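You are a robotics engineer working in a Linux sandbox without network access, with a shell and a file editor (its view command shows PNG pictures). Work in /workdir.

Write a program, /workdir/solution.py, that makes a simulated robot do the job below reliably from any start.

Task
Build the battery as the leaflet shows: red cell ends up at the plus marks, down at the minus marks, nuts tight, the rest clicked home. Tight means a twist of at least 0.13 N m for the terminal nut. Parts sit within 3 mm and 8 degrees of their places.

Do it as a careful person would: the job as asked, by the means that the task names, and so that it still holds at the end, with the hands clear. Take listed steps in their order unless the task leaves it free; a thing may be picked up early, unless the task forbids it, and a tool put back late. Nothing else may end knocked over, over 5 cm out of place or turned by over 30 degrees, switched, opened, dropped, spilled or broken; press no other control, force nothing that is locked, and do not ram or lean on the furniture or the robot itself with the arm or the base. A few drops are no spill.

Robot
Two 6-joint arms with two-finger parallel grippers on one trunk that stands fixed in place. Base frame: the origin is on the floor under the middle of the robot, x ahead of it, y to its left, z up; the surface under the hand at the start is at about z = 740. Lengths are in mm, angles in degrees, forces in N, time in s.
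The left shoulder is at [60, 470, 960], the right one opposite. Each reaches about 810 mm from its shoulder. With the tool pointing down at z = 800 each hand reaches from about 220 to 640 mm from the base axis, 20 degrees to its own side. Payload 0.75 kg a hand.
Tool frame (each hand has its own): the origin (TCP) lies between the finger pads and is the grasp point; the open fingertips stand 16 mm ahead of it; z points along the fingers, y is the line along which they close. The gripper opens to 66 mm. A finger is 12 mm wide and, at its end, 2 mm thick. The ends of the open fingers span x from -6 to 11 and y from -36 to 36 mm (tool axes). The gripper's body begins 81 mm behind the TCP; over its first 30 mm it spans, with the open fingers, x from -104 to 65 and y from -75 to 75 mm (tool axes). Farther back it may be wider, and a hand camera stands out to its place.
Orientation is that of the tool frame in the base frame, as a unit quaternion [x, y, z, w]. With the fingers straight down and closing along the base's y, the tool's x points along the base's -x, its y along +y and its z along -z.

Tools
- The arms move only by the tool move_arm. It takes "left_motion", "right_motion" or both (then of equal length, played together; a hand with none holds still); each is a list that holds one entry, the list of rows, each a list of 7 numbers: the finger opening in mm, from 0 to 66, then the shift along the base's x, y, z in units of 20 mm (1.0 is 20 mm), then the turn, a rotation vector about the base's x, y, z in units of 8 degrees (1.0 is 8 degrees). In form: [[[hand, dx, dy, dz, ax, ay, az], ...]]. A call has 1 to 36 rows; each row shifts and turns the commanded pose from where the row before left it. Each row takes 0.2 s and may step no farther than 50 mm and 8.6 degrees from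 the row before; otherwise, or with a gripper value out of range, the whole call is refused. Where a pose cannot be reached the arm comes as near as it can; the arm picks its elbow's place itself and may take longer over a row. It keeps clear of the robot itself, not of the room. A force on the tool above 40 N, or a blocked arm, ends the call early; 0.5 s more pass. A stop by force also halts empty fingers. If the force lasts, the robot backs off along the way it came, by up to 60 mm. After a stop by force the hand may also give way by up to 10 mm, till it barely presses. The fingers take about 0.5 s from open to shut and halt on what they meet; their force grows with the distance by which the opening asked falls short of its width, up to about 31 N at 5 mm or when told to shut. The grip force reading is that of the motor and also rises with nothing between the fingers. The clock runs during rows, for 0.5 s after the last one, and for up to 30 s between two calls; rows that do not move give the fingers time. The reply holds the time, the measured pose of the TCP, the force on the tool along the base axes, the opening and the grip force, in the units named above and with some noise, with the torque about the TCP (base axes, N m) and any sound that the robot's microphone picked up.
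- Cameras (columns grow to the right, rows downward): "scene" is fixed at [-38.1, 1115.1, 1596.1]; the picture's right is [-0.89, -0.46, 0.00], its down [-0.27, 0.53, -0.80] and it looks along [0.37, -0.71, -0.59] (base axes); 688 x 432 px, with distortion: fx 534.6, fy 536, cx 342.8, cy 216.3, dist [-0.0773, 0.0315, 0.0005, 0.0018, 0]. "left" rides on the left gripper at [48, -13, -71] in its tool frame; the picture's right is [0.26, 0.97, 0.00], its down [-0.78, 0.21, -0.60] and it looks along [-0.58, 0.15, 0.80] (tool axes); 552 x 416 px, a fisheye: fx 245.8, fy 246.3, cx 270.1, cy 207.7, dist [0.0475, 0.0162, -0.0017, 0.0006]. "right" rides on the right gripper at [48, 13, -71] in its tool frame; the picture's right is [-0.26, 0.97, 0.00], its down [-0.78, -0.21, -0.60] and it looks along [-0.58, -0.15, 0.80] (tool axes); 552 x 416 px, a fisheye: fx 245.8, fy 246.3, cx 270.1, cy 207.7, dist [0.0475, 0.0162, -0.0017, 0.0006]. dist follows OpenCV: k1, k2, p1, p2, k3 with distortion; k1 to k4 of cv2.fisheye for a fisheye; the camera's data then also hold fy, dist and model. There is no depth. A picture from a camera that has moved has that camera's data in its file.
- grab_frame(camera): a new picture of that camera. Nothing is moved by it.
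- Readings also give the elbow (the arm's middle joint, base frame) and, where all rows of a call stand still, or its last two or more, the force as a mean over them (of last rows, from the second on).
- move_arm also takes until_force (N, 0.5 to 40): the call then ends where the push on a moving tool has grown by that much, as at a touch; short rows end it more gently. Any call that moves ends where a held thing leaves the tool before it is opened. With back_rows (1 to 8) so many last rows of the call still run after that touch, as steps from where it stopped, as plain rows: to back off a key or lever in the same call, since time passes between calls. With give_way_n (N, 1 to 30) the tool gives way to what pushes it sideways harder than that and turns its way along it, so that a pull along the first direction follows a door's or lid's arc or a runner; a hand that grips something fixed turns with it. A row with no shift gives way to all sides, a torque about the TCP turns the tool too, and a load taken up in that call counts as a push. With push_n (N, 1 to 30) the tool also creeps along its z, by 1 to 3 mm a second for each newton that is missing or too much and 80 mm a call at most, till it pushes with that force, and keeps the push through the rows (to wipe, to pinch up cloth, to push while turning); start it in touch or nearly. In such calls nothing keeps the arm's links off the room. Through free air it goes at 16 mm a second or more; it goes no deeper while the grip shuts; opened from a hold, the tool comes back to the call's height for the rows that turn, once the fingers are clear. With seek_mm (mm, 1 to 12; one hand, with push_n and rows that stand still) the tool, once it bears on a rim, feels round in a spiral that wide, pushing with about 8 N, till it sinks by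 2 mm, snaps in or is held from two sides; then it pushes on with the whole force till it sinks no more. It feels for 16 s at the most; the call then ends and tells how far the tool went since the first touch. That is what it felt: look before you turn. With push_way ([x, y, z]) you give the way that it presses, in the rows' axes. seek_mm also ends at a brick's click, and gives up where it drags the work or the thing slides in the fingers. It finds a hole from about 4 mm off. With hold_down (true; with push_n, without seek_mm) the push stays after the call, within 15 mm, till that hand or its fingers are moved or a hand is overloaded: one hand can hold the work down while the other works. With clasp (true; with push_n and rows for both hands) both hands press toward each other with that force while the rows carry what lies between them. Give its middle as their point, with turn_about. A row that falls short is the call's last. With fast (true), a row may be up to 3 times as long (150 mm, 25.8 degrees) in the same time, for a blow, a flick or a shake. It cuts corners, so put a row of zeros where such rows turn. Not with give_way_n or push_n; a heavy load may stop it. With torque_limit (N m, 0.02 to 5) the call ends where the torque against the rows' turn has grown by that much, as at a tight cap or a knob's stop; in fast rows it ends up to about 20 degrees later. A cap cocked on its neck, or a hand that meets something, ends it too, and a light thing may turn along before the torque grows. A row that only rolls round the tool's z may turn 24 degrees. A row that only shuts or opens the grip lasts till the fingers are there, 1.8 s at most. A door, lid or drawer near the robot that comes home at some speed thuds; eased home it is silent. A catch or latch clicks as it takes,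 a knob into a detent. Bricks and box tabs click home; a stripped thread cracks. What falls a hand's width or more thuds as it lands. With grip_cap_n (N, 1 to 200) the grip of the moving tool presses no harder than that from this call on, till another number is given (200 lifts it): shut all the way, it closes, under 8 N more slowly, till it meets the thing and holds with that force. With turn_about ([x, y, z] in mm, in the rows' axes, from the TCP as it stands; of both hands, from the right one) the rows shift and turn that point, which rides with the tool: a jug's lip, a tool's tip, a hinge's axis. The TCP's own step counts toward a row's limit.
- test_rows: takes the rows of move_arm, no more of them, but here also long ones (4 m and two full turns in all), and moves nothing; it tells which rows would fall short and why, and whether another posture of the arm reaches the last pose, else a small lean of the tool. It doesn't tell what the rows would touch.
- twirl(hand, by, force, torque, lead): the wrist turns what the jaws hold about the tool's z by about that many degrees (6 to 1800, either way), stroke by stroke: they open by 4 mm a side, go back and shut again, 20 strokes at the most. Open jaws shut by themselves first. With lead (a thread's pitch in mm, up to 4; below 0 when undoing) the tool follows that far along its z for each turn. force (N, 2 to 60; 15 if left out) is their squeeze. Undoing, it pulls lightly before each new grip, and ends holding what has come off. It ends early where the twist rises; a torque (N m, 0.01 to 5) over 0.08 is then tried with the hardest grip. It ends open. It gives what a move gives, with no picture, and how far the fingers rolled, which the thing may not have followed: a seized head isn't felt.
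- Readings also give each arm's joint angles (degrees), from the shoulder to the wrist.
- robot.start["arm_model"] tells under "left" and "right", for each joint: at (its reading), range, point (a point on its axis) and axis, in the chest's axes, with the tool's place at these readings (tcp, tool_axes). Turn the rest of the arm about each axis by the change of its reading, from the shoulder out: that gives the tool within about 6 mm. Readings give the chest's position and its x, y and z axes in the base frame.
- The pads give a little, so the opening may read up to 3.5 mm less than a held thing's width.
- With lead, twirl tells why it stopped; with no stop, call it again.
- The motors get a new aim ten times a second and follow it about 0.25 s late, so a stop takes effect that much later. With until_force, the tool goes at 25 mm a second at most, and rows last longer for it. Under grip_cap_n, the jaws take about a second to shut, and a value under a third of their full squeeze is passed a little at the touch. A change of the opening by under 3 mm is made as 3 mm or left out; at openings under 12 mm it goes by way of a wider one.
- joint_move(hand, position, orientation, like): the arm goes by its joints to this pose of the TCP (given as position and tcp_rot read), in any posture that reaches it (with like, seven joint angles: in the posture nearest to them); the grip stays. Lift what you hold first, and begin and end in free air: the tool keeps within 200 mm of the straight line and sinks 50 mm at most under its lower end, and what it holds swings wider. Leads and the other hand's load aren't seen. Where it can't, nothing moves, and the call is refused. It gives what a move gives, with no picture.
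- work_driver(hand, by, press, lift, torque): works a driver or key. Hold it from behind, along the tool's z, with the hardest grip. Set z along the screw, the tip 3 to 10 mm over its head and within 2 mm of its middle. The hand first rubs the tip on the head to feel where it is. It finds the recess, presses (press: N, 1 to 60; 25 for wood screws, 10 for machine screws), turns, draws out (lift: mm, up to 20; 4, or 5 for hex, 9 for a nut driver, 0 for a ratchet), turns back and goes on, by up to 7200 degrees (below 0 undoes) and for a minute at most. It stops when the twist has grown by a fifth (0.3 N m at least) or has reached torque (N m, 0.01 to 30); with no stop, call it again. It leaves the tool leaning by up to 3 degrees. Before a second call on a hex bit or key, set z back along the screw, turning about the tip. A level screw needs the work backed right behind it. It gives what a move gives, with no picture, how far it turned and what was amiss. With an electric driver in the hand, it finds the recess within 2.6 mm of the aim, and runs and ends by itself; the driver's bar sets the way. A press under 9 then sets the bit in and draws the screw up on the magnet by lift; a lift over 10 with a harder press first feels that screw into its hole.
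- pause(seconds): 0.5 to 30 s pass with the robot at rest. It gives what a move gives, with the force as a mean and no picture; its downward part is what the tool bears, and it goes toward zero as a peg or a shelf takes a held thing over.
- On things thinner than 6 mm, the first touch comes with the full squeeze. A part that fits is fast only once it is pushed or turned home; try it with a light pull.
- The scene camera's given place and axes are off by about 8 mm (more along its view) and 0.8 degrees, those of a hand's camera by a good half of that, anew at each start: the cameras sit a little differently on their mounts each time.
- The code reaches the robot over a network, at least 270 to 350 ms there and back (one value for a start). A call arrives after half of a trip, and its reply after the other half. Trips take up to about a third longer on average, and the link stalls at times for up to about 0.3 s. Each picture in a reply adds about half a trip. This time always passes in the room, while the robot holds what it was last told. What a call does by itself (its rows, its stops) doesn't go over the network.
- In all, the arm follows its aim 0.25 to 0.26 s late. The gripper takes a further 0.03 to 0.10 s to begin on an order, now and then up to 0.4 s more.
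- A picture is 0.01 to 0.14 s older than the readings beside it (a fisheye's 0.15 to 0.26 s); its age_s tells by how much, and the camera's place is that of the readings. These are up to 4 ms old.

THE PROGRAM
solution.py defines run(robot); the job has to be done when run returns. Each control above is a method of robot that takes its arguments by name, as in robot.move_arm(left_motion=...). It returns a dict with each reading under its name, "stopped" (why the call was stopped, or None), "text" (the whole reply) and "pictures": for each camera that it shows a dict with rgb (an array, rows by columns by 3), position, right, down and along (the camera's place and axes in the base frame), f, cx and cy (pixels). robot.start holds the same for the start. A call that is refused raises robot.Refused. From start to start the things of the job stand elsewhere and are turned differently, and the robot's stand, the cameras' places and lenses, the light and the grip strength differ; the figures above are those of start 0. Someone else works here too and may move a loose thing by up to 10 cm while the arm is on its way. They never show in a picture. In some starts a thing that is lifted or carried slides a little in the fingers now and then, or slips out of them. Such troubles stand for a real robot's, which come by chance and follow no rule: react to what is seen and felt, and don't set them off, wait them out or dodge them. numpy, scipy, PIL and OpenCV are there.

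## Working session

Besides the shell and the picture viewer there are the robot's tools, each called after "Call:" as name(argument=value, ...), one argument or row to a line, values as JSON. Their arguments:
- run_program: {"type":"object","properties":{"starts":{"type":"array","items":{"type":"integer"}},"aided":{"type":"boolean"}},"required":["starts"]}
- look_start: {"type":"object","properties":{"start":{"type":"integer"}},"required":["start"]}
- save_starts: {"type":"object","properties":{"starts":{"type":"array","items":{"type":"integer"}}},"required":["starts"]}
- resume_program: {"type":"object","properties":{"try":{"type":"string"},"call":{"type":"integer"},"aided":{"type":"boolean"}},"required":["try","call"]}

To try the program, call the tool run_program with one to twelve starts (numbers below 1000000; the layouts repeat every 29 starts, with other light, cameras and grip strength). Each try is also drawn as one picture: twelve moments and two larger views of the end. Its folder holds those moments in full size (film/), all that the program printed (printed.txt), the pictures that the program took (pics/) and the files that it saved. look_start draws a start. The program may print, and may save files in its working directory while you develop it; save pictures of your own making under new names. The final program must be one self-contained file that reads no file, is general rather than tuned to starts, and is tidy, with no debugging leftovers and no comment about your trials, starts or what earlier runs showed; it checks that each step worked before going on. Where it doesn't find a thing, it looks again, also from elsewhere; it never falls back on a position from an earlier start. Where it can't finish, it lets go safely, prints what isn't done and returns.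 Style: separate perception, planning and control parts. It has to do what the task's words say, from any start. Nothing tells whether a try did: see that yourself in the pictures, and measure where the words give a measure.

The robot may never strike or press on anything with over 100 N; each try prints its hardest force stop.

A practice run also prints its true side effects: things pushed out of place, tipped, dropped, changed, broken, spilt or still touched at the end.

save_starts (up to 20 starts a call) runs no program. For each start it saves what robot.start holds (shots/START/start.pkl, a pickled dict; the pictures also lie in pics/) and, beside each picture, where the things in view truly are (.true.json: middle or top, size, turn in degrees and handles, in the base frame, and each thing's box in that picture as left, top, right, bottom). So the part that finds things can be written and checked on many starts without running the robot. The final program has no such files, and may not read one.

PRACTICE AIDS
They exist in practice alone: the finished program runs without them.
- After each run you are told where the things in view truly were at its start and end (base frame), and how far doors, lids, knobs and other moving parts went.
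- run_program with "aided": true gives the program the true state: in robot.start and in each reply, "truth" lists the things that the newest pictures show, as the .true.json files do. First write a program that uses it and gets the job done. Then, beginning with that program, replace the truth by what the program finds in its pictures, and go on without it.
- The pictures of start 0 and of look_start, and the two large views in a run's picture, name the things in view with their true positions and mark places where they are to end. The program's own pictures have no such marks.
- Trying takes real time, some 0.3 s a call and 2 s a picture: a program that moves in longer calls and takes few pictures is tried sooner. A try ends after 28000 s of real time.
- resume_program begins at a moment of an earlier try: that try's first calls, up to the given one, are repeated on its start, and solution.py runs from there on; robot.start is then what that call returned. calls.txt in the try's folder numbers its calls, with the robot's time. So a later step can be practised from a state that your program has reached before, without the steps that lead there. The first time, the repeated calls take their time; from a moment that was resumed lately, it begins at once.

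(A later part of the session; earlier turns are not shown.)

```bash
cd /workdir; cat src/50_planning.py; cat src/30_parts.py
```

```text
# ======================================================================================
# PLANNING 1: holds, stances and routes of the hands
# ======================================================================================

SAFE_HEIGHT = TALLEST + 12
TRUNK_FRONT, TRUNK_TOP, LEAFLET_FOOT = 192.0, 852.0, 710.0
TRUNK = Solid.box((-100, TRUNK_FRONT - 20), (-400, 400), (0, TRUNK_TOP - 20))
MEETING_POINT = np.array([370.0, 0.0, 975.0])
PASS_COST, PUT_DOWN_COST = 5.0, 10.0
JOINT_MARGIN = np.array([4, 2.5, 4, 4, 4, 4])
OTHER = {"left": "right", "right": "left"}

Hold = collections.namedtuple("Hold", "tool width cost")
Stance = collections.namedtuple("Stance", "cost side hold tool opening")
Passing = collections.namedtuple("Passing", "cost frame hold")
Push = collections.namedtuple("Push", "cost side tools frames")
NO_STANCE = Stance(math.inf, None, None, None, None)


def cheapest(options, default=NO_STANCE):
    return min(options, key=lambda option: option.cost, default=default)


def tips_at(point, rot):
    return pose(point - rot @ TIP, rot)


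@functools.cache
def holds_of(kind):
    """The tool's poses in a part's frame from which it can take the part."""
    holds = []
    for pinch in kind.pinches:
        for lean, roll in itertools.product(pinch.leans, (0, 180) if len(kind.twins) == 1 else (0,)):
            rot = turn(pinch.axis * lean) @ turn_onto(EY, pinch.axis) @ DOWN @ turn(EZ * roll)
            tool = tips_at(pinch.point + rot[:, 2] * (4 - 2.5 * abs(math.sin(math.radians(2 * lean)))), rot)
            body = [solid.distance(carry(inverse(tool), kind.corners)).min() for solid in HAND_BODY]
            beside = distance_to(kind.solids, carry(tool, hand_points(round(pinch.width + 14))))
            if min(body) > 6 and beside.min() > 0.04 * kind.radius:
                holds.append(Hold(tool, pinch.width, pinch.cost))
    return holds


def strain(side, tool):
    """How awkward a pose is for an arm; infinite if it cannot take the pose and lift from it."""
    span = max(norm(wrist_of(side, tool) + lift * EZ) for lift in (0, 35))
    if span > LONGEST_SPAN - 3:
        return math.inf
    x, _, z = carry(tool, hand_points(50)).T
    if ((x < TRUNK_FRONT) & (z < TRUNK_TOP)).any():
        return math.inf
    q = joints_for(side, tool)
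    if not within_limits(q, JOINT_MARGIN) or q[4] < 12 or span < 200:
        return math.inf
    return (0.05 * max(span - 540, 0) + 0.02 * max(300 - span, 0) + 0.1 * max(30 - q[4], 0)
            + 0.02 * max(abs(q[3]) - 60, 0) + 0.004 * abs(q[5])
            + 0.15 * max((x - 0.25 * (z - TABLE)).max() - LEAFLET_FOOT, 0))


class Room:
    """Tells how crowded the hand would be: by known solids, and by what the pictures do not show to be free.

    own holds the solids of the part that the hand is after, failed the poses in which it had no luck.
    """

    def __init__(self, table, solids, own=(), failed=()):
        self.table, self.solids, self.own, self.failed = table, list(solids), list(own), list(failed)

    def blocked(self, points):
        unknown = np.flatnonzero(points[:, 2] < TABLE + TALLEST)
        unknown = unknown[distance_to(self.solids + self.own, points[unknown]) > 3]
        blocked = np.zeros(len(points), bool)
        blocked[unknown] = ~self.table.free(points[unknown] + 2 * EZ)
        return blocked

    def crowding(self, tools, opening):
        hand = hand_points(round(opening))
        points = np.concatenate([carry(tool, hand) for tool in tools])
        margin = np.tile(0.06 * (TIP[2] - hand[:, 2]), len(tools))
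        clearance = np.minimum(distance_to(self.solids, points), points[:, 2] - TABLE + 2 - 0.5 * margin) - margin
        clearance = clearance.reshape(len(tools), -1).min(1)
        cost = np.where(clearance < 0, math.inf, 0.7 * np.maximum(3 - clearance, 0))
        possible = np.repeat(clearance >= 0, len(hand))
        blocked = np.zeros(len(points))
        blocked[possible] = self.blocked(points[possible])
        for failed in self.failed:
            cost += [3 * all(norm(off) < 25 for off in gap(failed, tool)) for tool in tools]
        return cost + 0.8 * blocked.reshape(len(tools), -1).sum(1)


def from_above(tool):
    return tool[2, 2] < -0.45 and abs(tool[2, 1]) < 0.45


def best_stance(side, hold, frames, room, spares, cant=0):
    """The best way for an arm to have a hold on a part at one of these poses, its fingers open by a spare.

    With a cant the hand also leans sideways, and the part squares itself as the fingers shut.
    """
    tools = [turned_about(hold.tool, turn(hold.tool[:3, 0] * cant), carry(hold.tool, 10 * EZ))] * len(frames)
    tools = list(filter(from_above, map(np.matmul, frames, tools)))
    costs = np.array([strain(side, tool) + 0.04 * angle_between(tool[:3, 2], -EZ) + hold.cost for tool in tools])
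    tools, costs = list(itertools.compress(tools, costs < math.inf)), costs[costs < math.inf]
    options = []
    for rank, spare in enumerate(spares if tools else ()):
        opening = min(hold.width + spare, OPEN)
        totals = costs + room.crowding(tools, opening) + rank + 0.2 * abs(cant)
        options.append(Stance(totals.min(), side, hold, tools[totals.argmin()], opening))
    return cheapest(options)


def twins_at(kind, frame):
    return [frame @ twin for twin in kind.twins]


def outline_of(kind, frame):
    """Points all over what a part covers of the table."""
    low, high = kind.corners.min(0), kind.corners.max(0)
    spans = [np.linspace(a, b, 2 + int(b - a) // 12) for a, b in zip(low, high)]
    points = carry(frame, list(itertools.product(*spans)))
    return np.unique(np.round(points[:, :2]), axis=0)


def hands_clash(first, second):
    """Whether two hands with these holds on one part come too near each other, open or shut."""
    for (one, other), spare in itertools.product(((first, second), (second, first)), (0, 12)):
        points = carry(inverse(other.tool) @ one.tool, hand_points(round(one.width + spare)))
        if (distance_to(finger_solids(other.width), points).min() < 1.5 or distance_to(HAND_BODY, points).min() < 15):
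            return True
    return False


def best_meeting(side, kind, hold, other_hold):
    """The best pose in the air at which the other hand can take a part over, and its hold."""
    options = []
    for twin in kind.twins[::3] if kind.is_round else kind.twins:
        second = other_hold._replace(tool=twin @ other_hold.tool)
        ways = hold.tool[:3, 2], second.tool[:3, 2]
        if angle_between(*ways) < 115 or hands_clash(hold, second):
            continue
        middle = (hold.tool[:3, 3] + second.tool[:3, 3]) / 2
        for roll in range(0, 360, 30):
            rot = turn(EY * roll) @ turn_onto(ways[0] - ways[1], -SIGN[side] * EY)
            frame = pose(MEETING_POINT - rot @ middle, rot)
            cost = 0.02 * (180 - angle_between(*ways))
            for who, tool in ((side, frame @ hold.tool), (OTHER[side], frame @ second.tool)):
                cost += strain(who, tool) + 3 * max(tool[2, 2], 0) + 0.02 * kind.radius * abs(tool[2, 0])
            options.append(Passing(cost, frame, second))
    return cheapest(options, Passing(math.inf, None, None))


class Ways:
    """The ways on to a seat from a hold: straight there, through the other hand, or by way of the table.

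    The last is the dearer, the more often the part has been put down already.
    """

    def __init__(self, seat, housing, room, put_downs=0):
        self.seat, self.room, self.put_downs = seat, room, put_downs
        self.frames = twins_at(seat.kind, shifted(housing @ seat.pose, seat.release * EZ))
        self.ends = {side: sorted((self.direct(side, hold) for hold in holds_of(seat.kind)), key=lambda end: end.cost)
                     for side in SIDES}

    def direct(self, side, hold):
        lean = angle_between((self.frames[0] @ hold.tool)[:3, 2], -EZ)
        if lean > self.seat.most_lean:
            return NO_STANCE
        stance = best_stance(side, hold, self.frames, self.room, (6,))
        cost = stance.cost + 0.04 * lean
        if self.seat.kind is CELL:
            sight = angle_between(carry(hold.tool, nominal_mount(side)[:3, 3]) - CELL.middle, self.seat.pose[2, :3])
            cost += 0.7 * max(17 - sight, 0)
        return stance._replace(cost=cost)

    def next_holds(self, side):
        """The arms and holds with which the part should be taken again after this arm has put it down."""
        costs = [(end.cost + put_down_cost(self.seat.kind, end.hold, -0.6) - 0.5 * (end.side == side), end)
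                 for ends in self.ends.values() for end in ends if end.cost < math.inf]
        return [end for cost, end in sorted(costs, key=lambda option: option[0])[:6] if cost < math.inf]

    def passing(self, side, hold):
        options = []
        for end in self.ends[OTHER[side]][:3]:
            if end.cost < math.inf:
                meeting = best_meeting(side, self.seat.kind, hold, end.hold)
                options.append(meeting._replace(cost=meeting.cost + end.cost + PASS_COST))
        return cheapest(options, Passing(math.inf, None, None))

    def aside(self, hold):
        return PUT_DOWN_COST * (1 + self.put_downs) + put_down_cost(self.seat.kind, hold)

    def cost(self, side, hold):
        direct = self.direct(side, hold).cost
        if direct < PASS_COST:
            return direct
        return min(direct, self.passing(side, hold).cost, self.aside(hold))


def fits_over_table(tool, steep=-0.69):
    """Whether the hand can have this pose over the plane z = 0, with its fingers side by side."""
    return tool[2, 2] < steep and abs(tool[2, 1]) < 0.1 and carry(tool, BODY_CORNERS)[:, 2].min() > 6.5


def put_down_cost(kind, hold, steep=-0.69):
    """The cost of the best rest in which a hand with this hold can have a part on the table."""
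    costs = (cost for rest, cost in kind.rests for twin in kind.twins if fits_over_table(rest @ twin @ hold.tool, steep))
    return min(costs, default=math.inf)


def plan_pick(kind, frame, room, onward, cant_sets=((0,), (-5, 5, -10, 10), (-15, 15))):
    """The best stance for taking a part; onward(side, hold) is the cost of what follows."""
    best, onward_costs = NO_STANCE, {}
    for cants in cant_sets:
        if best.cost > PUT_DOWN_COST + 4 * abs(cants[0]) or (kind.is_long and cants[0] > -15):
            stances = [best_stance(side, hold, twins_at(kind, frame), room, (14, 9), cant)
                       for side, hold, cant in itertools.product(SIDES, holds_of(kind), cants)]
            for stance in sorted(stances, key=lambda stance: stance.cost):
                if stance.cost < best.cost:
                    key = stance.side, id(stance.hold)
                    if key not in onward_costs:
                        onward_costs[key] = onward(stance.side, stance.hold)
                    best = cheapest([best, stance._replace(cost=stance.cost + onward_costs[key])])
    return best


def plan_touch(point, room, sides=SIDES):
    """The best stance for the shut fingertips at a point, from above."""
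    frames = [flat_pose(point, yaw) for yaw in range(0, 360, 15)]
    holds = [Hold(tips_at(0 * EZ, turn(EY * lean) @ DOWN), 0, 0.05 * abs(lean)) for lean in range(-45, 46, 15)]
    return cheapest(best_stance(side, hold, frames, room, (0,)) for side in sides for hold in holds)


def slide_step(kind, frame, point, step):
    """The motion of a part while one of its points is pushed by a short step."""
    lever = (point - carry(frame, kind.middle)) * [1, 1, 0]
    spin = np.cross(lever, step) / (0.6 * kind.radius**2 + lever @ lever)
    return shifted(turned_about(pose(), turn(np.degrees(spin)), point), step)


def hooks(kind, frame, way):
    """Places for the shut fingertips that slide a part one way: in one of its holes, or close behind it."""
    if kind is SPACER:
        return carry(frame, [(x - BLOCK_MIDDLE, y, 3) for x, y in HOLES])
    middle = np.array([*carry(frame, kind.middle)[:2], TABLE + min(1.3 * kind.middle[2], 19)])
    solids, across, places = placed(kind.solids, frame), np.cross(EZ, way), []
    for aside in np.linspace(-0.75, 0.75, 15) * kind.radius if kind.is_long else (0,):
        line = middle + across * aside + np.outer(np.arange(-kind.radius - 20, kind.radius), way)
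        distances = distance_to(solids, line)
        met = np.argmax(distances < 0)
        broad = distance_to(solids, line[met] + 5 * way + np.outer((-5, 5), across)).max() < 0
        if broad and distances[met - 16] > 12.5:
            places.append(line[met - 16])
    return places


def pushes_by(side, kind, frame, room):
    """The ways in which an arm can slide a part. The fingertips follow its turn, and straighten up as they come nearer."""
    outward = heading(carry(frame, kind.middle) - SHOULDER[side])
    solids, slack = ([], 7) if kind is SPACER else (placed(kind.solids, frame), 9)
    rots = [turn(EZ * (outward + skew)) @ turn(-EY * lean) @ DOWN @ turn(EZ * roll)
            for lean, skew in [(lean, 0) for lean in (0, 20, 30, 37, 43, 49)] + [(55, -15), (55, 15)]
            for roll in (-90, 0, 90)]
    for way in (bearing(heading(frame[:3, 1]) + angle) for angle in range(0, 360, 30)):
        for place in hooks(kind, frame, way):
            tools = [tips_at(place, rot) for rot in rots if strain(side, tips_at(place, rot)) < math.inf]
            tools = [tool for tool in tools if distance_to(solids, carry(tool, hand_points(0))).min() > 0]
            if not tools:
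                continue
            costs = room.crowding(tools, 0) + [strain(side, tool) + 2 * tool[2, 2] for tool in tools]
            start, step = tools[costs.argmin()], slide_step(kind, frame, place + (slack + 6) * way, 10 * way)
            straighten = turn_vector(turn_onto(start[:3, 2], -EZ))
            motions = list(itertools.accumulate([pose()] + [step] * 19, np.matmul))
            for rate in (0, 0.04):
                path = [tips_at(carry(motion, place + slack * way), turn(rate * k * straighten) @ start[:3, :3])
                        for k, motion in enumerate(motions)]
                strains = np.maximum.accumulate([strain(side, tool) for tool in path[3::2]])
                for count, worst in zip(range(4, 21, 2), strains):
                    frames = [motion @ frame for motion in motions[:count]]
                    yield Push(costs.min() + worst + 0.15 * count - 10 * rate, side, [start] + path[:count], frames)


def remoteness(kind, frame):
    """By how much an arm has to reach beyond its ease for the nearest hold on a part."""
    tools = [twin @ hold.tool for twin in twins_at(kind, frame)[::1 + kind.is_round] for hold in holds_of(kind)]
    tools = [tool for tool in tools if fits_over_table(shifted(tool, -TABLE * EZ), -0.6)]
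    wrists = [(wrist_of(side, tool), tool[:3, 1]) for tool in tools for side in SIDES]
    reaches = [norm(wrist[:2]) - 0.3 * wrist[2] - 25 * abs(unit(wrist) @ closing) for wrist, closing in wrists]
    return max(min(reaches, default=0) - 575, 0)


def plan_push(kind, frame, room, ahead=1):
    """How to slide a part that cannot be taken to where it can, looking so many more pushes ahead."""
    def with_room(push):
        swept = np.insert(np.vstack([outline_of(kind, each) for each in push.frames[1::2]]), 2, TABLE + 2, 1)
        blocked = room.blocked(swept) & (distance_to(room.own, swept) > 18) | (distance_to(room.solids, swept) < 5)
        return push._replace(cost=push.cost + 2 * blocked.sum() + room.crowding(push.tools[2::2], 0).max())

    def guess(push):
        return push.cost + 0.3 * remoteness(kind, push.frames[-1])

    def with_sequel(push):
        after = push.frames[-1]
        there = Room(room.table, room.solids, room.own + placed(kind.solids, after))
        left = remoteness(kind, after)
        nearer = left < remoteness(kind, frame) - 20
        sequel = min(plan_pick(kind, after, there, lambda *_: 0).cost, 20 if nearer else math.inf) + 0.5 * left
        if left and ahead:
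            sequel = min(sequel, plan_push(kind, after, there, ahead - 1).cost)
        return push._replace(cost=push.cost + sequel)

    pushes = [push for side in SIDES for push in pushes_by(side, kind, frame, room) if push.cost < math.inf]
    by_way = {}
    for push in sorted(map(with_room, sorted(pushes, key=guess)[:100 + 200 * ahead]), key=guess):
        by_way.setdefault(round(heading(gap(*push.tools[:2])[0])), push)
    best = cheapest(map(with_sequel, list(by_way.values())[:2 + 6 * ahead]), Push(math.inf, None, [], []))
    return best._replace(tools=best.tools[:12], frames=best.frames[:11])


def raised(side, tool, outline):
    """The pose lifted until the hand and its load clear everything on the table."""
    return within_reach(side, shifted(tool, max(TABLE + SAFE_HEIGHT - carry(tool, outline)[:, 2].min(), 0) * EZ))


def plan_route(side, q, target, outline):
    """Joint angles up to the safe height, across and straight down to a pose."""
    start, path = forward(side, q), [q]
    if raised(side, start, outline)[2, 3] > start[2, 3] + 3:
        path += straight_path(side, q, raised(side, start, outline), 25)
    above = raised(side, target, outline)
    for q in joint_path(side, path[-1], joints_for(side, above)):
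        path.append(joints_for(side, raised(side, forward(side, q), outline), q))
    if above[2, 3] > target[2, 3] + 0.5:
        path += straight_path(side, path[-1], target, 25)
    return path[1:]


def plan_view(side, mount, q, target, outline, solids, before, distance):
    """A safe pose from which the hand's camera sees a point past the solids, unlike the camera's poses before."""
    options, around = [], target + grid(20, 20 * EX, 20 * EY)
    solids = [solid for solid in solids + [TRUNK] if solid.distance(target) > 12]
    for lean, roll, slant in itertools.product((0, 15, 30, 45), range(0, 360, 45), (18, 28)):
        rot = turn(EZ * heading(target - SHOULDER[side])) @ turn(-EY * lean) @ DOWN @ turn(EZ * roll)
        ray = rot @ turn(-EY * slant) @ unit([0, 0.1 * SIGN[side], 1])
        if ray[2] > -0.5:
            continue
        tool = pose(target - ray * distance - rot @ mount[:3, 3], rot)
        back = max(TABLE + SAFE_HEIGHT - carry(tool, outline)[:, 2].min(), 0) / -ray[2]
        tool = shifted(tool, -ray * back)
        cost = (0.3 * strain(side, tool) + 0.02 * back + 0.05 * max(angle_between(ray, -EZ) - 22, 0) + 0.01 * lean
                + 0.004 * np.abs(joints_for(side, tool) - q).max() + 0.02 * slant)
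        if cost < math.inf:
            cost += 8 * np.mean(np.any([solid.hides(carry(tool, mount[:3, 3]), around, 0) for solid in solids], 0))
        for eye in before:
            cost += 0.1 * max(35 - angle_between(ray, target - eye[:3, 3]), 0)
            cost += 0.03 * max(70 - norm(gap(eye, tool @ mount)[1]), 0)
        options.append(Stance(cost, side, None, tool, OPEN))
    return cheapest(options)


# ======================================================================================
# PERCEPTION 3: the parts' shapes. A part's frame lies in the middle of its underside as
# it is fitted; the housing's x points to the socket
# ======================================================================================

DECK = 44.0
ROWS = (-74.75, -49.0, -20.3, 5.4)
HOLES = [(x, y) for x in ROWS for y in (-12.85, 12.85)]
STUDS = (-61.85, -7.45)
STUD_TOP = 92.0
BLOCK_MIDDLE = sum(STUDS) / 2
FUSE_SLOT, BOARD_SLOT, SOCKET, SOCKET_TOP = 37.65, 58.45, 79.55, 55.2

HOUSING_SOLIDS = [Solid.box((-91, 91), (-27.5, 27.5), (0, DECK - 1)),
                  Solid.box((SOCKET - 4.4, SOCKET + 4.4), (-10, 10), (DECK, SOCKET_TOP)),
                  *(Solid.rod(x, 0, 4.5, (DECK, 63)) for x in STUDS),
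                  *(Solid.rod(x, 0, 2.6, (63, STUD_TOP)) for x in STUDS)]
SPACER_LIPS = [Solid.box((end * 51.5, end * 53.5), (-25, 25), (7, 13)) for end in (-1, 1)]
DISC_SOLIDS = [Solid.rod(0, 0, 22.5, (0, 2)), Solid.rod(0, 0, 7.6, (2, 11))]
NUT_SOLIDS = [Solid.rod(0, 0, 9.5, (4, 14)), Solid.rod(0, 0, 6.5, (0, 4))]
FUSE_SOLIDS = [Solid.box((-4.5, 4.5), (-14.5, 14.5), (0, 21.3)), Solid.box((-0.5, 0.5), (-12.5, 12.5), (-12.6, 0))]


def housing_shape(eye):
    edges = frame_edges((-91, 91), (-27.5, 27.5), DECK, "any", 5)
    for x, y in HOLES:
        edges += ring_edges(np.array([x, y, DECK - 0.8]), 10.97, "hole", 20)
    edges += frame_edges((FUSE_SLOT - 1.6, FUSE_SLOT + 1.6), (-12.95, 12.95), DECK - 0.8, "hole", 2.5)
    edges += frame_edges((BOARD_SLOT - 4.3, BOARD_SLOT + 4.3), (-16.4, 16.4), DECK - 0.8, "hole", 2.5)
    edges += box_edges(eye, (SOCKET - 4.4, SOCKET + 4.4), (-9.95, 9.95), (DECK, SOCKET_TOP), "amber", "bright")
    for x, y in itertools.product((-91, 91), (-27.5, 27.5)):
        edges += line_edges([x, y, 4], [x, y, DECK], [np.sign(x), np.sign(y), 0], "any", 5)
    return edges.unhidden(eye, HOUSING_SOLIDS)


def cell_shape(eye):
    steep = unit(eye - 35 * EZ)[2]
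    red = "warm" if steep < -0.6 else "red"
    edges = rod_sides(eye, 0, 0, 10.5, (8, 56), "teal?" if abs(steep) > 0.7 else "teal", 3)
    edges += rod_sides(eye, 0, 0, 10.5, (59, 69.5), red) + rod_rim(eye, 69.4 * EZ, 10.5, 1, red, 20)
    edges += rod_rim(eye, 0.4 * EZ, 10.5, -1, "teal?" if steep < -0.3 else "teal", 18)
    band = ring_edges(58.3 * EZ, 10.5, red, 20)
    edges += Edges(band.points, band.along, -EZ, red)[(unit(eye - band.points) * band.across).sum(1) > 0.12]
    if unit(eye - 70 * EZ)[2] > 0.3:
        edges += ring_edges(70.2 * EZ, 4.1, "red", 12, inward=True)
    if unit(eye)[2] < -0.3:
        edges += ring_edges(0 * EZ, 9.0, "pale", 20)
    return edges


def spacer_shape(eye):
    edges = box_edges(eye, (-56, 56), (-27.5, 27.5), (0, 7), "yellow", spacing=4)
    for x, y in HOLES:
        edges += bore_edges(eye, x - BLOCK_MIDDLE, y, 11.1, (0, 7), "yellow", 14)
    return edges.unhidden(eye, SPACER_LIPS, 0.6)


def disc_shape(eye):
    edges = rod_edges(eye, 22.5, (0, 2), "orange", 36) + rod_edges(eye, 7.6, (2, 11), "dark?", 20)
    return edges.unhidden(eye, DISC_SOLIDS)


def nut_shape(eye):
    edges = rod_edges(eye, 9.5, (4, 14), "yellow?", 24, "bright?")
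    edges += rod_sides(eye, 0, 0, 6.5, (0, 4), "any") + rod_rim(eye, 0 * EZ, 6.5, -1, "any", 16, "any")
    for z, up, radius in ((14, 1, 2.55), (0, -1, 3.0)):
        if unit(eye - z * EZ)[2] * up > 0.3:
            edges += ring_edges(z * EZ, radius, "hole?", 10)
    return edges.unhidden(eye, NUT_SOLIDS)


def cover_shape(eye):
    return box_edges(eye, (-56, 56), (-27.5, 27.5), (0, 30), "blue", spacing=3)


def fuse_shape(eye):
    edges = box_edges(eye, (-4.5, 4.5), (-14.4, 14.4), (0, 21.3), "peach", spacing=1.5)
    for ys in ((-12.5, -4.5), (4.5, 12.5)):
        blade = box_edges(eye, (-0.5, 0.5), ys, (-12.6, 0), "steel?", spacing=1.5)
        edges += blade[blade.points[:, 2] < -1.5]
    return edges.unhidden(eye, FUSE_SOLIDS[:1])


def board_shape(eye):
    edges = box_edges(eye, (-3.75, 3.75), (-15.8, 15.8), (0.2, 41.9), "green?", spacing=1.5)
    if unit(eye - 42 * EZ)[2] > 0.3:
        for y in (-10.5, -3.5, 3.5, 10.5):
            edges += frame_edges((-1.85, 1.85), (y - 1.85, y + 1.85), 42.15, "bright", 1.2)
    return edges


def loose_board_shape(eye):
    """A standing board has its foot in a holder. A lying one shows two chips, which are nearer to its top."""
    edges, face = board_shape(eye), unit(eye - 21 * EZ)[0]
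    edges.kinds = np.where(edges.kinds == "green?", "green", edges.kinds)
    if unit(eye - 42 * EZ)[2] > 0.3:
        edges.kinds = np.where(edges.points[:, 2] > 36, edges.kinds, "any")
        edges = edges[edges.points[:, 2] > 20]
    for y in (-7, 7) if abs(face) > 0.6 else ():
        chip = frame_edges((22.4, 32.1), (y - 3.9, y + 3.9), math.copysign(3.9, -face), "hole", 1.5)
        edges += chip.moved(pose(rot=turn(-EY * 90)))
    return edges


def cap_shape(eye):
    return box_edges(eye, (-7.3, 7.3), (-12.8, 12.8), (0, 15.9), "red", spacing=1.5)


Mark = collections.namedtuple("Mark", "colour least most height")
Pinch = collections.namedtuple("Pinch", "point axis width leans cost")
STEEP, ANY_LEAN = range(-60, 61, 10), range(-180, 180, 15)
UPRIGHT, UPSIDE_DOWN, ON_FACE, ON_EDGE = np.eye(3), turn(EX * 180), turn(EY * 90), turn(EX * 90)


class Kind:
    """A kind of part.

    marks are its blobs as seen from afar (areas in mm2). rests are the ways in which it may be
    found, the usual one first, each with the cost of putting it down that way. A pinch is a place
    where the fingers can take it, the axis along which they close and the angles by which the hand
    may lean about that axis.
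    """

    def __init__(self, name, shape, solids, marks, rests, pinches, is_round=False, tilts=False, held_shape=None):
        self.name, self.shape, self.held_shape, self.solids, self.marks = name, shape, held_shape or shape, solids, marks
        self.pinches, self.is_round, self.tilts = pinches, is_round, tilts
        self.corners = np.vstack([solid.corners for solid in solids])
        self.middle = (self.corners.min(0) + self.corners.max(0)) / 2
        self.radius = np.linalg.norm(self.corners - self.middle, axis=1).max()
        self.is_long = self.radius > 50
        self.twins = [flat_pose((0, 0, 0), yaw) for yaw in range(0, 360, 15 if is_round else 180)]
        self.rests = [(pose([*(-rot @ self.middle)[:2], -(self.corners @ rot[2]).min()], rot), cost)
                      for rot, cost in rests]

    def bottom(self, frame):
        return carry(frame, self.corners)[:, 2].min()


def pinches_along(xs, z, leans):
    return [Pinch((x, 0, z), EY, 55, leans, abs(x) * 0.04) for x in xs]


HOUSING = Kind("housing", housing_shape, HOUSING_SOLIDS, [Mark("slate", 3000, 22000, 30)], [(UPRIGHT, 0)],
               pinches_along((0, 20), 24, STEEP)
               + [Pinch(bearing(way + 90) * 5 + [STUDS[1], 0, 54], bearing(way), 9, (30, 42, 54), 2) for way in range(0, 360, 15)])
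HOUSING.twins = HOUSING.twins[:1]
CELL = Kind("cell", cell_shape, [Solid.rod(0, 0, 10.5, (0, 70))],
            [Mark("red", 200, 700, 70), Mark("teal", 600, 1700, 12)], [(UPRIGHT, 0), (UPSIDE_DOWN, 0), (ON_FACE, 20)],
            [Pinch((0, 0, 61), EY, 21, range(-90, 91, 15), 0), Pinch((0, 0, 9), EY, 21, range(90, 271, 15), 0)],
            is_round=True)
SPACER = Kind("spacer", spacer_shape, [Solid.box((-56, 56), (-27.5, 27.5), (0, 7)), *SPACER_LIPS],
              [Mark("yellow", 1500, 7000, 12)], [(UPRIGHT, 0)], pinches_along((-40, -20, 0, 20, 40), 5, STEEP), tilts=True)
DISC = Kind("disc", disc_shape, DISC_SOLIDS, [Mark("orange", 750, 2000, 4)], [(UPRIGHT, 0)],
            [Pinch((0, 0, 8), EY, 15, STEEP, 0)], is_round=True, tilts=True)
NUT = Kind("nut", nut_shape, NUT_SOLIDS, [Mark("yellow", 170, 560, 12)], [(UPRIGHT, 0), (UPSIDE_DOWN, 6), (ON_FACE, 6)],
           [Pinch((0, 0, 9), EY, 19, ANY_LEAN, 0)], is_round=True)
COVER = Kind("cover", cover_shape, [Solid.box((-56, 56), (-27.5, 27.5), (0, 30))], [Mark("blue", 3500, 11000, 24)],
             [(UPRIGHT, 0)], pinches_along((-40, -20, 0, 20, 40), 16, STEEP))
FUSE = Kind("fuse", fuse_shape, FUSE_SOLIDS, [Mark("orange", 330, 900, 6)], [(ON_FACE, 0), (UPRIGHT, math.inf)],
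            [Pinch((0, 0, 13), EY, 29, [*range(-135, 136, 15), -50, -40, 40, 50], 0)])
BOARD = Kind("board", loose_board_shape, [Solid.box((-3.9, 3.9), (-16, 16), (0, 42))], [Mark("green", 120, 1400, 32)],
             [(UPRIGHT, 20), (ON_FACE, 0)], [Pinch((0, 0, 35), EX, 7.8, STEEP, 0), Pinch((0, 0, 33), EY, 32, ANY_LEAN, 1)],
             held_shape=board_shape)
CAP = Kind("cap", cap_shape, [Solid.box((-7.5, 7.5), (-13, 13), (0, 16))], [Mark("red", 200, 800, 11)], [(UPRIGHT, 0)],
           [Pinch((0, 0, 10), EY, 26, STEEP, 0), Pinch((0, 0, 10), EX, 15, STEEP, 0.5)])
LOOSE_KINDS = (CELL, SPACER, DISC, NUT, COVER, FUSE, BOARD, CAP)


class Seat:
    """A part's place in the housing.

    The part first meets the rest when it is travel above that place, and it is safely in below caught.
    It is let go release above it, by a hand that leans most_lean at the most. Some parts have to be
    pushed until they click.
    """

    def __init__(self, name, kind, at, travel, caught, rot=UPRIGHT, release=0, most_lean=46, clicks=False):
        self.name, self.kind, self.pose = name, kind, pose(at, rot)
        self.travel, self.caught, self.release = travel, caught, release
        self.most_lean, self.clicks = most_lean, clicks


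FUSE_SEAT = Seat("fuse", FUSE, (FUSE_SLOT, 0, DECK), 12.6, 8.5, most_lean=56, clicks=True)
SEATS = [
    *(Seat("plus cell", CELL, (x, y, 4), DECK - 4, 25, release=14) for x, y in HOLES if x in ROWS[0::2]),
    *(Seat("minus cell", CELL, (x, y, 74), DECK - 4, 25, UPSIDE_DOWN, 14) for x, y in HOLES if x in ROWS[1::2]),
    Seat("spacer", SPACER, (BLOCK_MIDDLE, 0, 64), STUD_TOP - 64, 16),
    *(Seat("disc", DISC, (x, 0, 74), STUD_TOP - 74, 11) for x in STUDS),
    *(Seat("nut", NUT, (x, 0, 85), STUD_TOP - 85, 7.8, most_lean=4) for x in STUDS),
    Seat("cover", COVER, (BLOCK_MIDDLE, 0, 72), 7, 6, clicks=True),
    FUSE_SEAT,
    Seat("board", BOARD, (BOARD_SLOT, 0, 26), DECK - 26, 11.5, clicks=True),
    Seat("cap", CAP, (SOCKET, 0, DECK), SOCKET_TOP - DECK, 7, clicks=True),
]
```

```bash
cd /workdir; ls runs | tail -12; for d in $(ls -d runs/054* runs/055* runs/056* 2>/dev/null); do echo $d; cut -c1-220 $d/log.txt | head -40; done; grep -h -B12 -A6 "pop" runs/048_start91/log.txt runs/048_start102/log.txt runs/048_start110/log.txt | cut -c1-200
```

```text
053_start117
053_start118
053_start119
053_start120
053_start121
053_start122
053_start123
053_start124
053_start125
053_start126
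053_start127
054_start91
runs/054_start91
  #1011 lead [0.0 0.7 -0.1 0.0 0.6 -0.2] strain [0.0 2.6 1.6 0.0 -0.2 0.0] F [2.2 2.1 17.7] w 6.8 tool z [0.0 -0.0 -1.0] y [-0.5 0.9 -0.0]
   truth balance board [331.0, -69.0, 787.0] -62.0 1 [766.0, 808.0]
  #1013 bear 20 [0.1 0.1 -0.0] [-0.1 0.1 0.0] F [-2.2 -4.4 12.4] [1.5 0.0 1.2] lead [0.5 5.4 1.2 0.3 -1.7 -1.5]
   truth balance board [331.0, -69.0, 787.0] -62.0 1 [766.0, 808.0]
  #1015 bear 15 [0.2 0.2 -0.1] [-0.3 0.2 0.0] F [-1.0 -1.2 10.4] [-2.1 2.2 0.3] lead [0.4 4.1 3.4 0.3 -3.5 -1.3]
   truth balance board [331.0, -69.0, 787.0] -62.0 1 [766.0, 808.0]
  #1017 bear 12 [0.2 0.3 -0.1] [-0.3 0.2 0.0] F [-0.6 -0.4 7.2] [0.1 0.8 0.3] lead [0.4 3.9 3.7 0.3 -1.1 -1.4]
   truth balance board [331.0, -69.0, 787.0] -62.0 1 [766.0, 808.0]
  #1019 bear 9 [0.2 0.4 -0.2] [-0.2 0.1 0.0] F [1.0 1.9 6.1] [-1.1 2.3 0.1] lead [0.0 4.2 2.9 1.2 0.3 -2.2]
   truth balance board [331.0, -68.0, 787.0] -62.0 1 [766.0, 808.0]
  #1021 bear 6 [0.2 0.4 -0.1] [-0.2 0.1 0.0] F [-2.5 -3.1 0.1] [1.4 0.2 0.5] lead [0.0 4.3 2.9 1.2 0.1 -1.6]
   truth balance board [331.0, -68.0, 787.0] -62.0 1 [766.0, 808.0]
   #1023 move_arm 2099.8 ['heard: pop']
  #1023 bear 3 [0.3 0.4 -0.1] [-0.2 0.1 -0.1] F [0.2 -0.4 -2.1] [0.3 0.8 1.9] lead [0.1 4.1 3.1 1.1 0.0 -2.8]
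   truth balance board [331.0, -69.0, 787.0] -62.0 1 [766.0, 808.0]
  #1025 bear 0 [0.5 0.5 1.2] [-0.2 0.1 -0.1] F [-0.2 -0.9 -2.2] [-0.8 -0.2 0.1] lead [0.4 5.0 4.3 1.0 -2.1 -1.2]
   truth balance board [331.0, -68.0, 788.0] -63.0 1 [767.0, 810.0]
  #1027 bear -1 [0.5 1.1 1.2] [-0.0 0.1 -0.2] F [0.5 0.3 -1.9] [-0.9 0.1 0.2] lead [0.6 5.2 4.2 -0.8 -0.5 -1.2]
   truth balance board [331.0, -69.0, 788.0] -62.0 0 [767.0, 809.0]
   truth balance board [331.0, -69.0, 788.0] -62.0 0 [767.0, 809.0]
calls 1030 t 2106.8 real 30
  #1005 aim housing s250 sup 0.80 133 [308.5 -16.4 787.2] err [5.5 1.6 1.2] tilt 1/0 yaw -0.4 [0.3 -0.0 0.4 -0.1 0.0 0.2]
  #1005 place [-0.4 0.1 16.1]
   #1006 move_arm 2079.5 ['the right tool went since the first touch: [-0.5, -0.7, -16.0]', 'stopped in row 2 (right hand): it sank and bears again, or is held from two sides; the commanded pose is no
  #1006 sought [0.1 -1.3 -0.0] stopped in row 2 (right hand): it sank and bears again, or is held from two sides; the commanded pose is now the measured one
  #1007 held board s251 sup 1.00 32 [335.7 -68.2 788.4] err [4.7 0.8 0.4] tilt 1/1 yaw 0.1 [0.0 -0.4 -0.3 -0.3 -0.1 -0.1]
  #1007 aim housing s251 sup 0.84 103 [308.3 -16.6 787.3] err [5.3 1.4 1.3] tilt 1/0 yaw -0.5 [-0.0 -0.2 0.0 -0.0 0.2 -0.1]
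  #1007 place [0.0 -0.6 -0.2]
  #1008 push 9 [-0.0 -0.3 -0.1] [-1.8 -2.9 3.2]
  #1009 push 15 [-0.1 -0.1 -0.2] [2.2 3.9 10.7]
  #1010 push 20 [-0.0 -0.0 -0.3] [0.2 0.0 14.6]
   #1011 move_arm 2087.4 ['heard: snap']
  #1011 push 25 [-0.2 -0.3 -1.4] [2.4 2.6 17.3]
   #1012 move_arm 2089.0 ['heard: pop']
  #1016 housing right 0.76 183 [0.4 0.4 1.0 -0.6 -0.4 0.5] H [309.1 -16.6 -61.4] off [-1.5 -0.3 0.1 3.9 -0.8 1.2]
  #1016 seated board s252 sup 0.97 78 [337.2 -68.1 788.4] err [5.2 0.9 0.4] tilt 0/0 yaw -0.4 [0.1 -0.1 -0.0 0.4 0.7 -0.1]
== checkpoint 1016 board t=2093 real 2209
  #1019 look cap s253 sup 1.00 58 [489.0 -319.7 746.3]  
  #1021 again cap s254 sup 1.00 57 [489.1 -318.6 747.0]  
  #1021 pick 0.3 right 40 [-0.0 -0.0 -1.0]
--
  #896 aim housing s218 sup 0.83 128 [317.3 -20.5 786.4] err [-1.7 1.5 0.4] tilt 1/0 yaw 0.7 [0.1 0.2 -0.1 -0.1 -0.0 -0.0]
  #896 place [-0.6 -0.3 16.2]
   #897 move_arm 1950.8 ['the right tool went since the first touch: [2.0, 0.6, -0.1]']
  #897 sought [0.1 0.2 0.7] None
  #898 held board s219 sup 0.98 59 [360.4 -60.3 788.0] err [-1.6 1.7 0.0] tilt 1/0 yaw 0.7 [0.0 -0.1 -0.1 -0.1 -0.1 -0.3]
  #898 aim housing s219 sup 0.78 101 [317.8 -20.1 786.2] err [-2.2 1.9 0.2] tilt 1/0 yaw 0.6 [0.1 0.7 -0.2 0.0 -0.0 -0.1]
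  #898 place [-0.0 -0.3 0.7]
  #899 push 9 [0.3 -0.4 0.7] [-5.3 -3.0 7.7]
  #900 push 15 [0.3 -0.3 0.5] [-2.0 1.9 13.7]
  #901 push 20 [0.3 -0.3 0.4] [-1.1 2.8 19.2]
   #902 move_arm 1959.0 ['heard: snap']
  #902 push 25 [0.5 -0.7 -0.3] [-2.3 1.2 20.5]
   #903 move_arm 1960.7 ['heard: pop']
  #907 housing right 0.88 184 [1.1 2.3 -0.1 -0.1 -0.3 -0.4] H [318.7 -20.3 -43.6] off [1.1 0.2 -0.0 -2.3 -0.9 0.1]
  #907 seated board s220 sup 0.99 78 [361.3 -60.1 788.1] err [-0.7 2.9 0.1] tilt 0/0 yaw 0.5 [-0.1 0.0 0.8 -0.1 -0.1 0.2]
== checkpoint 907 board t=1966 real 2094
  #910 look cap s221 sup 1.00 57 [350.7 -370.9 744.2]  
  #912 again cap s222 sup 1.00 57 [350.3 -370.0 745.3]  
  #912 pick 0.4 right 40 [0.0 0.0 -1.0]
--
  #933 place [-0.4 0.3 17.5]
   #934 move_arm 1978.1 ['the right tool went since the first touch: [-0.5, -0.3, -16.0]', 'stopped in row 2 (right hand): it sank and bears again, or is held from two sides; the commanded pose is now
  #934 sought [-0.5 -0.8 1.5] stopped in row 2 (right hand): it sank and bears again, or is held from two sides; the commanded pose is now the measured one
  #935 held board s226 sup 0.99 72 [310.2 -80.5 789.1] err [-4.8 0.5 1.1] tilt 0/1 yaw -0.0 [-0.1 0.0 0.1 -0.0 0.2 -0.1]
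  #935 aim housing s226 sup 0.81 125 [289.2 -26.6 786.8] err [-3.8 0.4 0.8] tilt 1/0 yaw -0.1 [0.1 0.4 0.1 0.3 -0.0 -0.1]
  #935 place [-0.5 -0.9 1.5]
  #936 push 9 [-0.3 -1.1 1.5] [0.3 1.1 2.9]
  #937 push 15 [0.1 -1.6 1.4] [-0.3 -0.5 6.8]
  #938 push 20 [0.1 -1.5 1.2] [1.5 3.0 13.0]
  #939 push 25 [-0.0 -1.5 1.0] [2.8 4.5 16.9]
   #940 move_arm 1988.3 ['heard: snap']
  #940 push 30 [0.0 -1.3 -0.0] [2.4 2.8 19.4]
   #941 move_arm 1990.0 ['heard: pop']
  #945 housing right 0.80 237 [-0.5 0.7 0.8 0.8 0.3 -0.2] H [289.2 -26.8 -68.2] off [0.4 0.1 0.1 -1.4 0.7 -2.8]
  #945 seated board s227 sup 0.99 79 [311.0 -81.3 788.5] err [-3.0 -0.3 0.5] tilt 0/0 yaw -0.2 [0.1 0.1 1.0 -0.7 0.2 0.1]
== checkpoint 945 board t=1995 real 2100
  #948 look cap s228 sup 1.00 58 [552.7 -368.8 744.8]  
  #950 again cap s229 sup 1.00 58 [552.9 -368.1 744.9]  
  #950 pick 0.4 right 40 [0.0 -0.0 -1.0]
```

```bash
cd /workdir; grep -h "heard" runs/0[45]*/log.txt | sed 's/.*heard/heard/' | cut -c1-100 | sort | uniq -c | sort -rn | head -20; for s in 91 102 110; do grep -h checkpoint runs/048_start$s/log.txt | tail -5; done
```

```text
    144 heard: snap']
      5 heard: pop']
      1 heard: thud', 'stopped in row 9 (right hand): the held thing left the tool; the commanded pose is no
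== checkpoint 913 nut t=1902 real 2027
== checkpoint 943 cover t=1962 real 2088
== checkpoint 979 fuse t=2027 real 2149
== checkpoint 1016 board t=2093 real 2209
== checkpoint 1070 cap t=2180 real 2279
== checkpoint 784 nut t=1697 real 1870
== checkpoint 822 cover t=1779 real 1924
== checkpoint 875 fuse t=1891 real 2006
== checkpoint 907 board t=1966 real 2094
== checkpoint 936 cap t=2022 real 2138
== checkpoint 812 nut t=1743 real 1869
== checkpoint 846 cover t=1810 real 1925
== checkpoint 904 fuse t=1922 real 2036
== checkpoint 945 board t=1995 real 2100
== checkpoint 996 cap t=2084 real 2170
```

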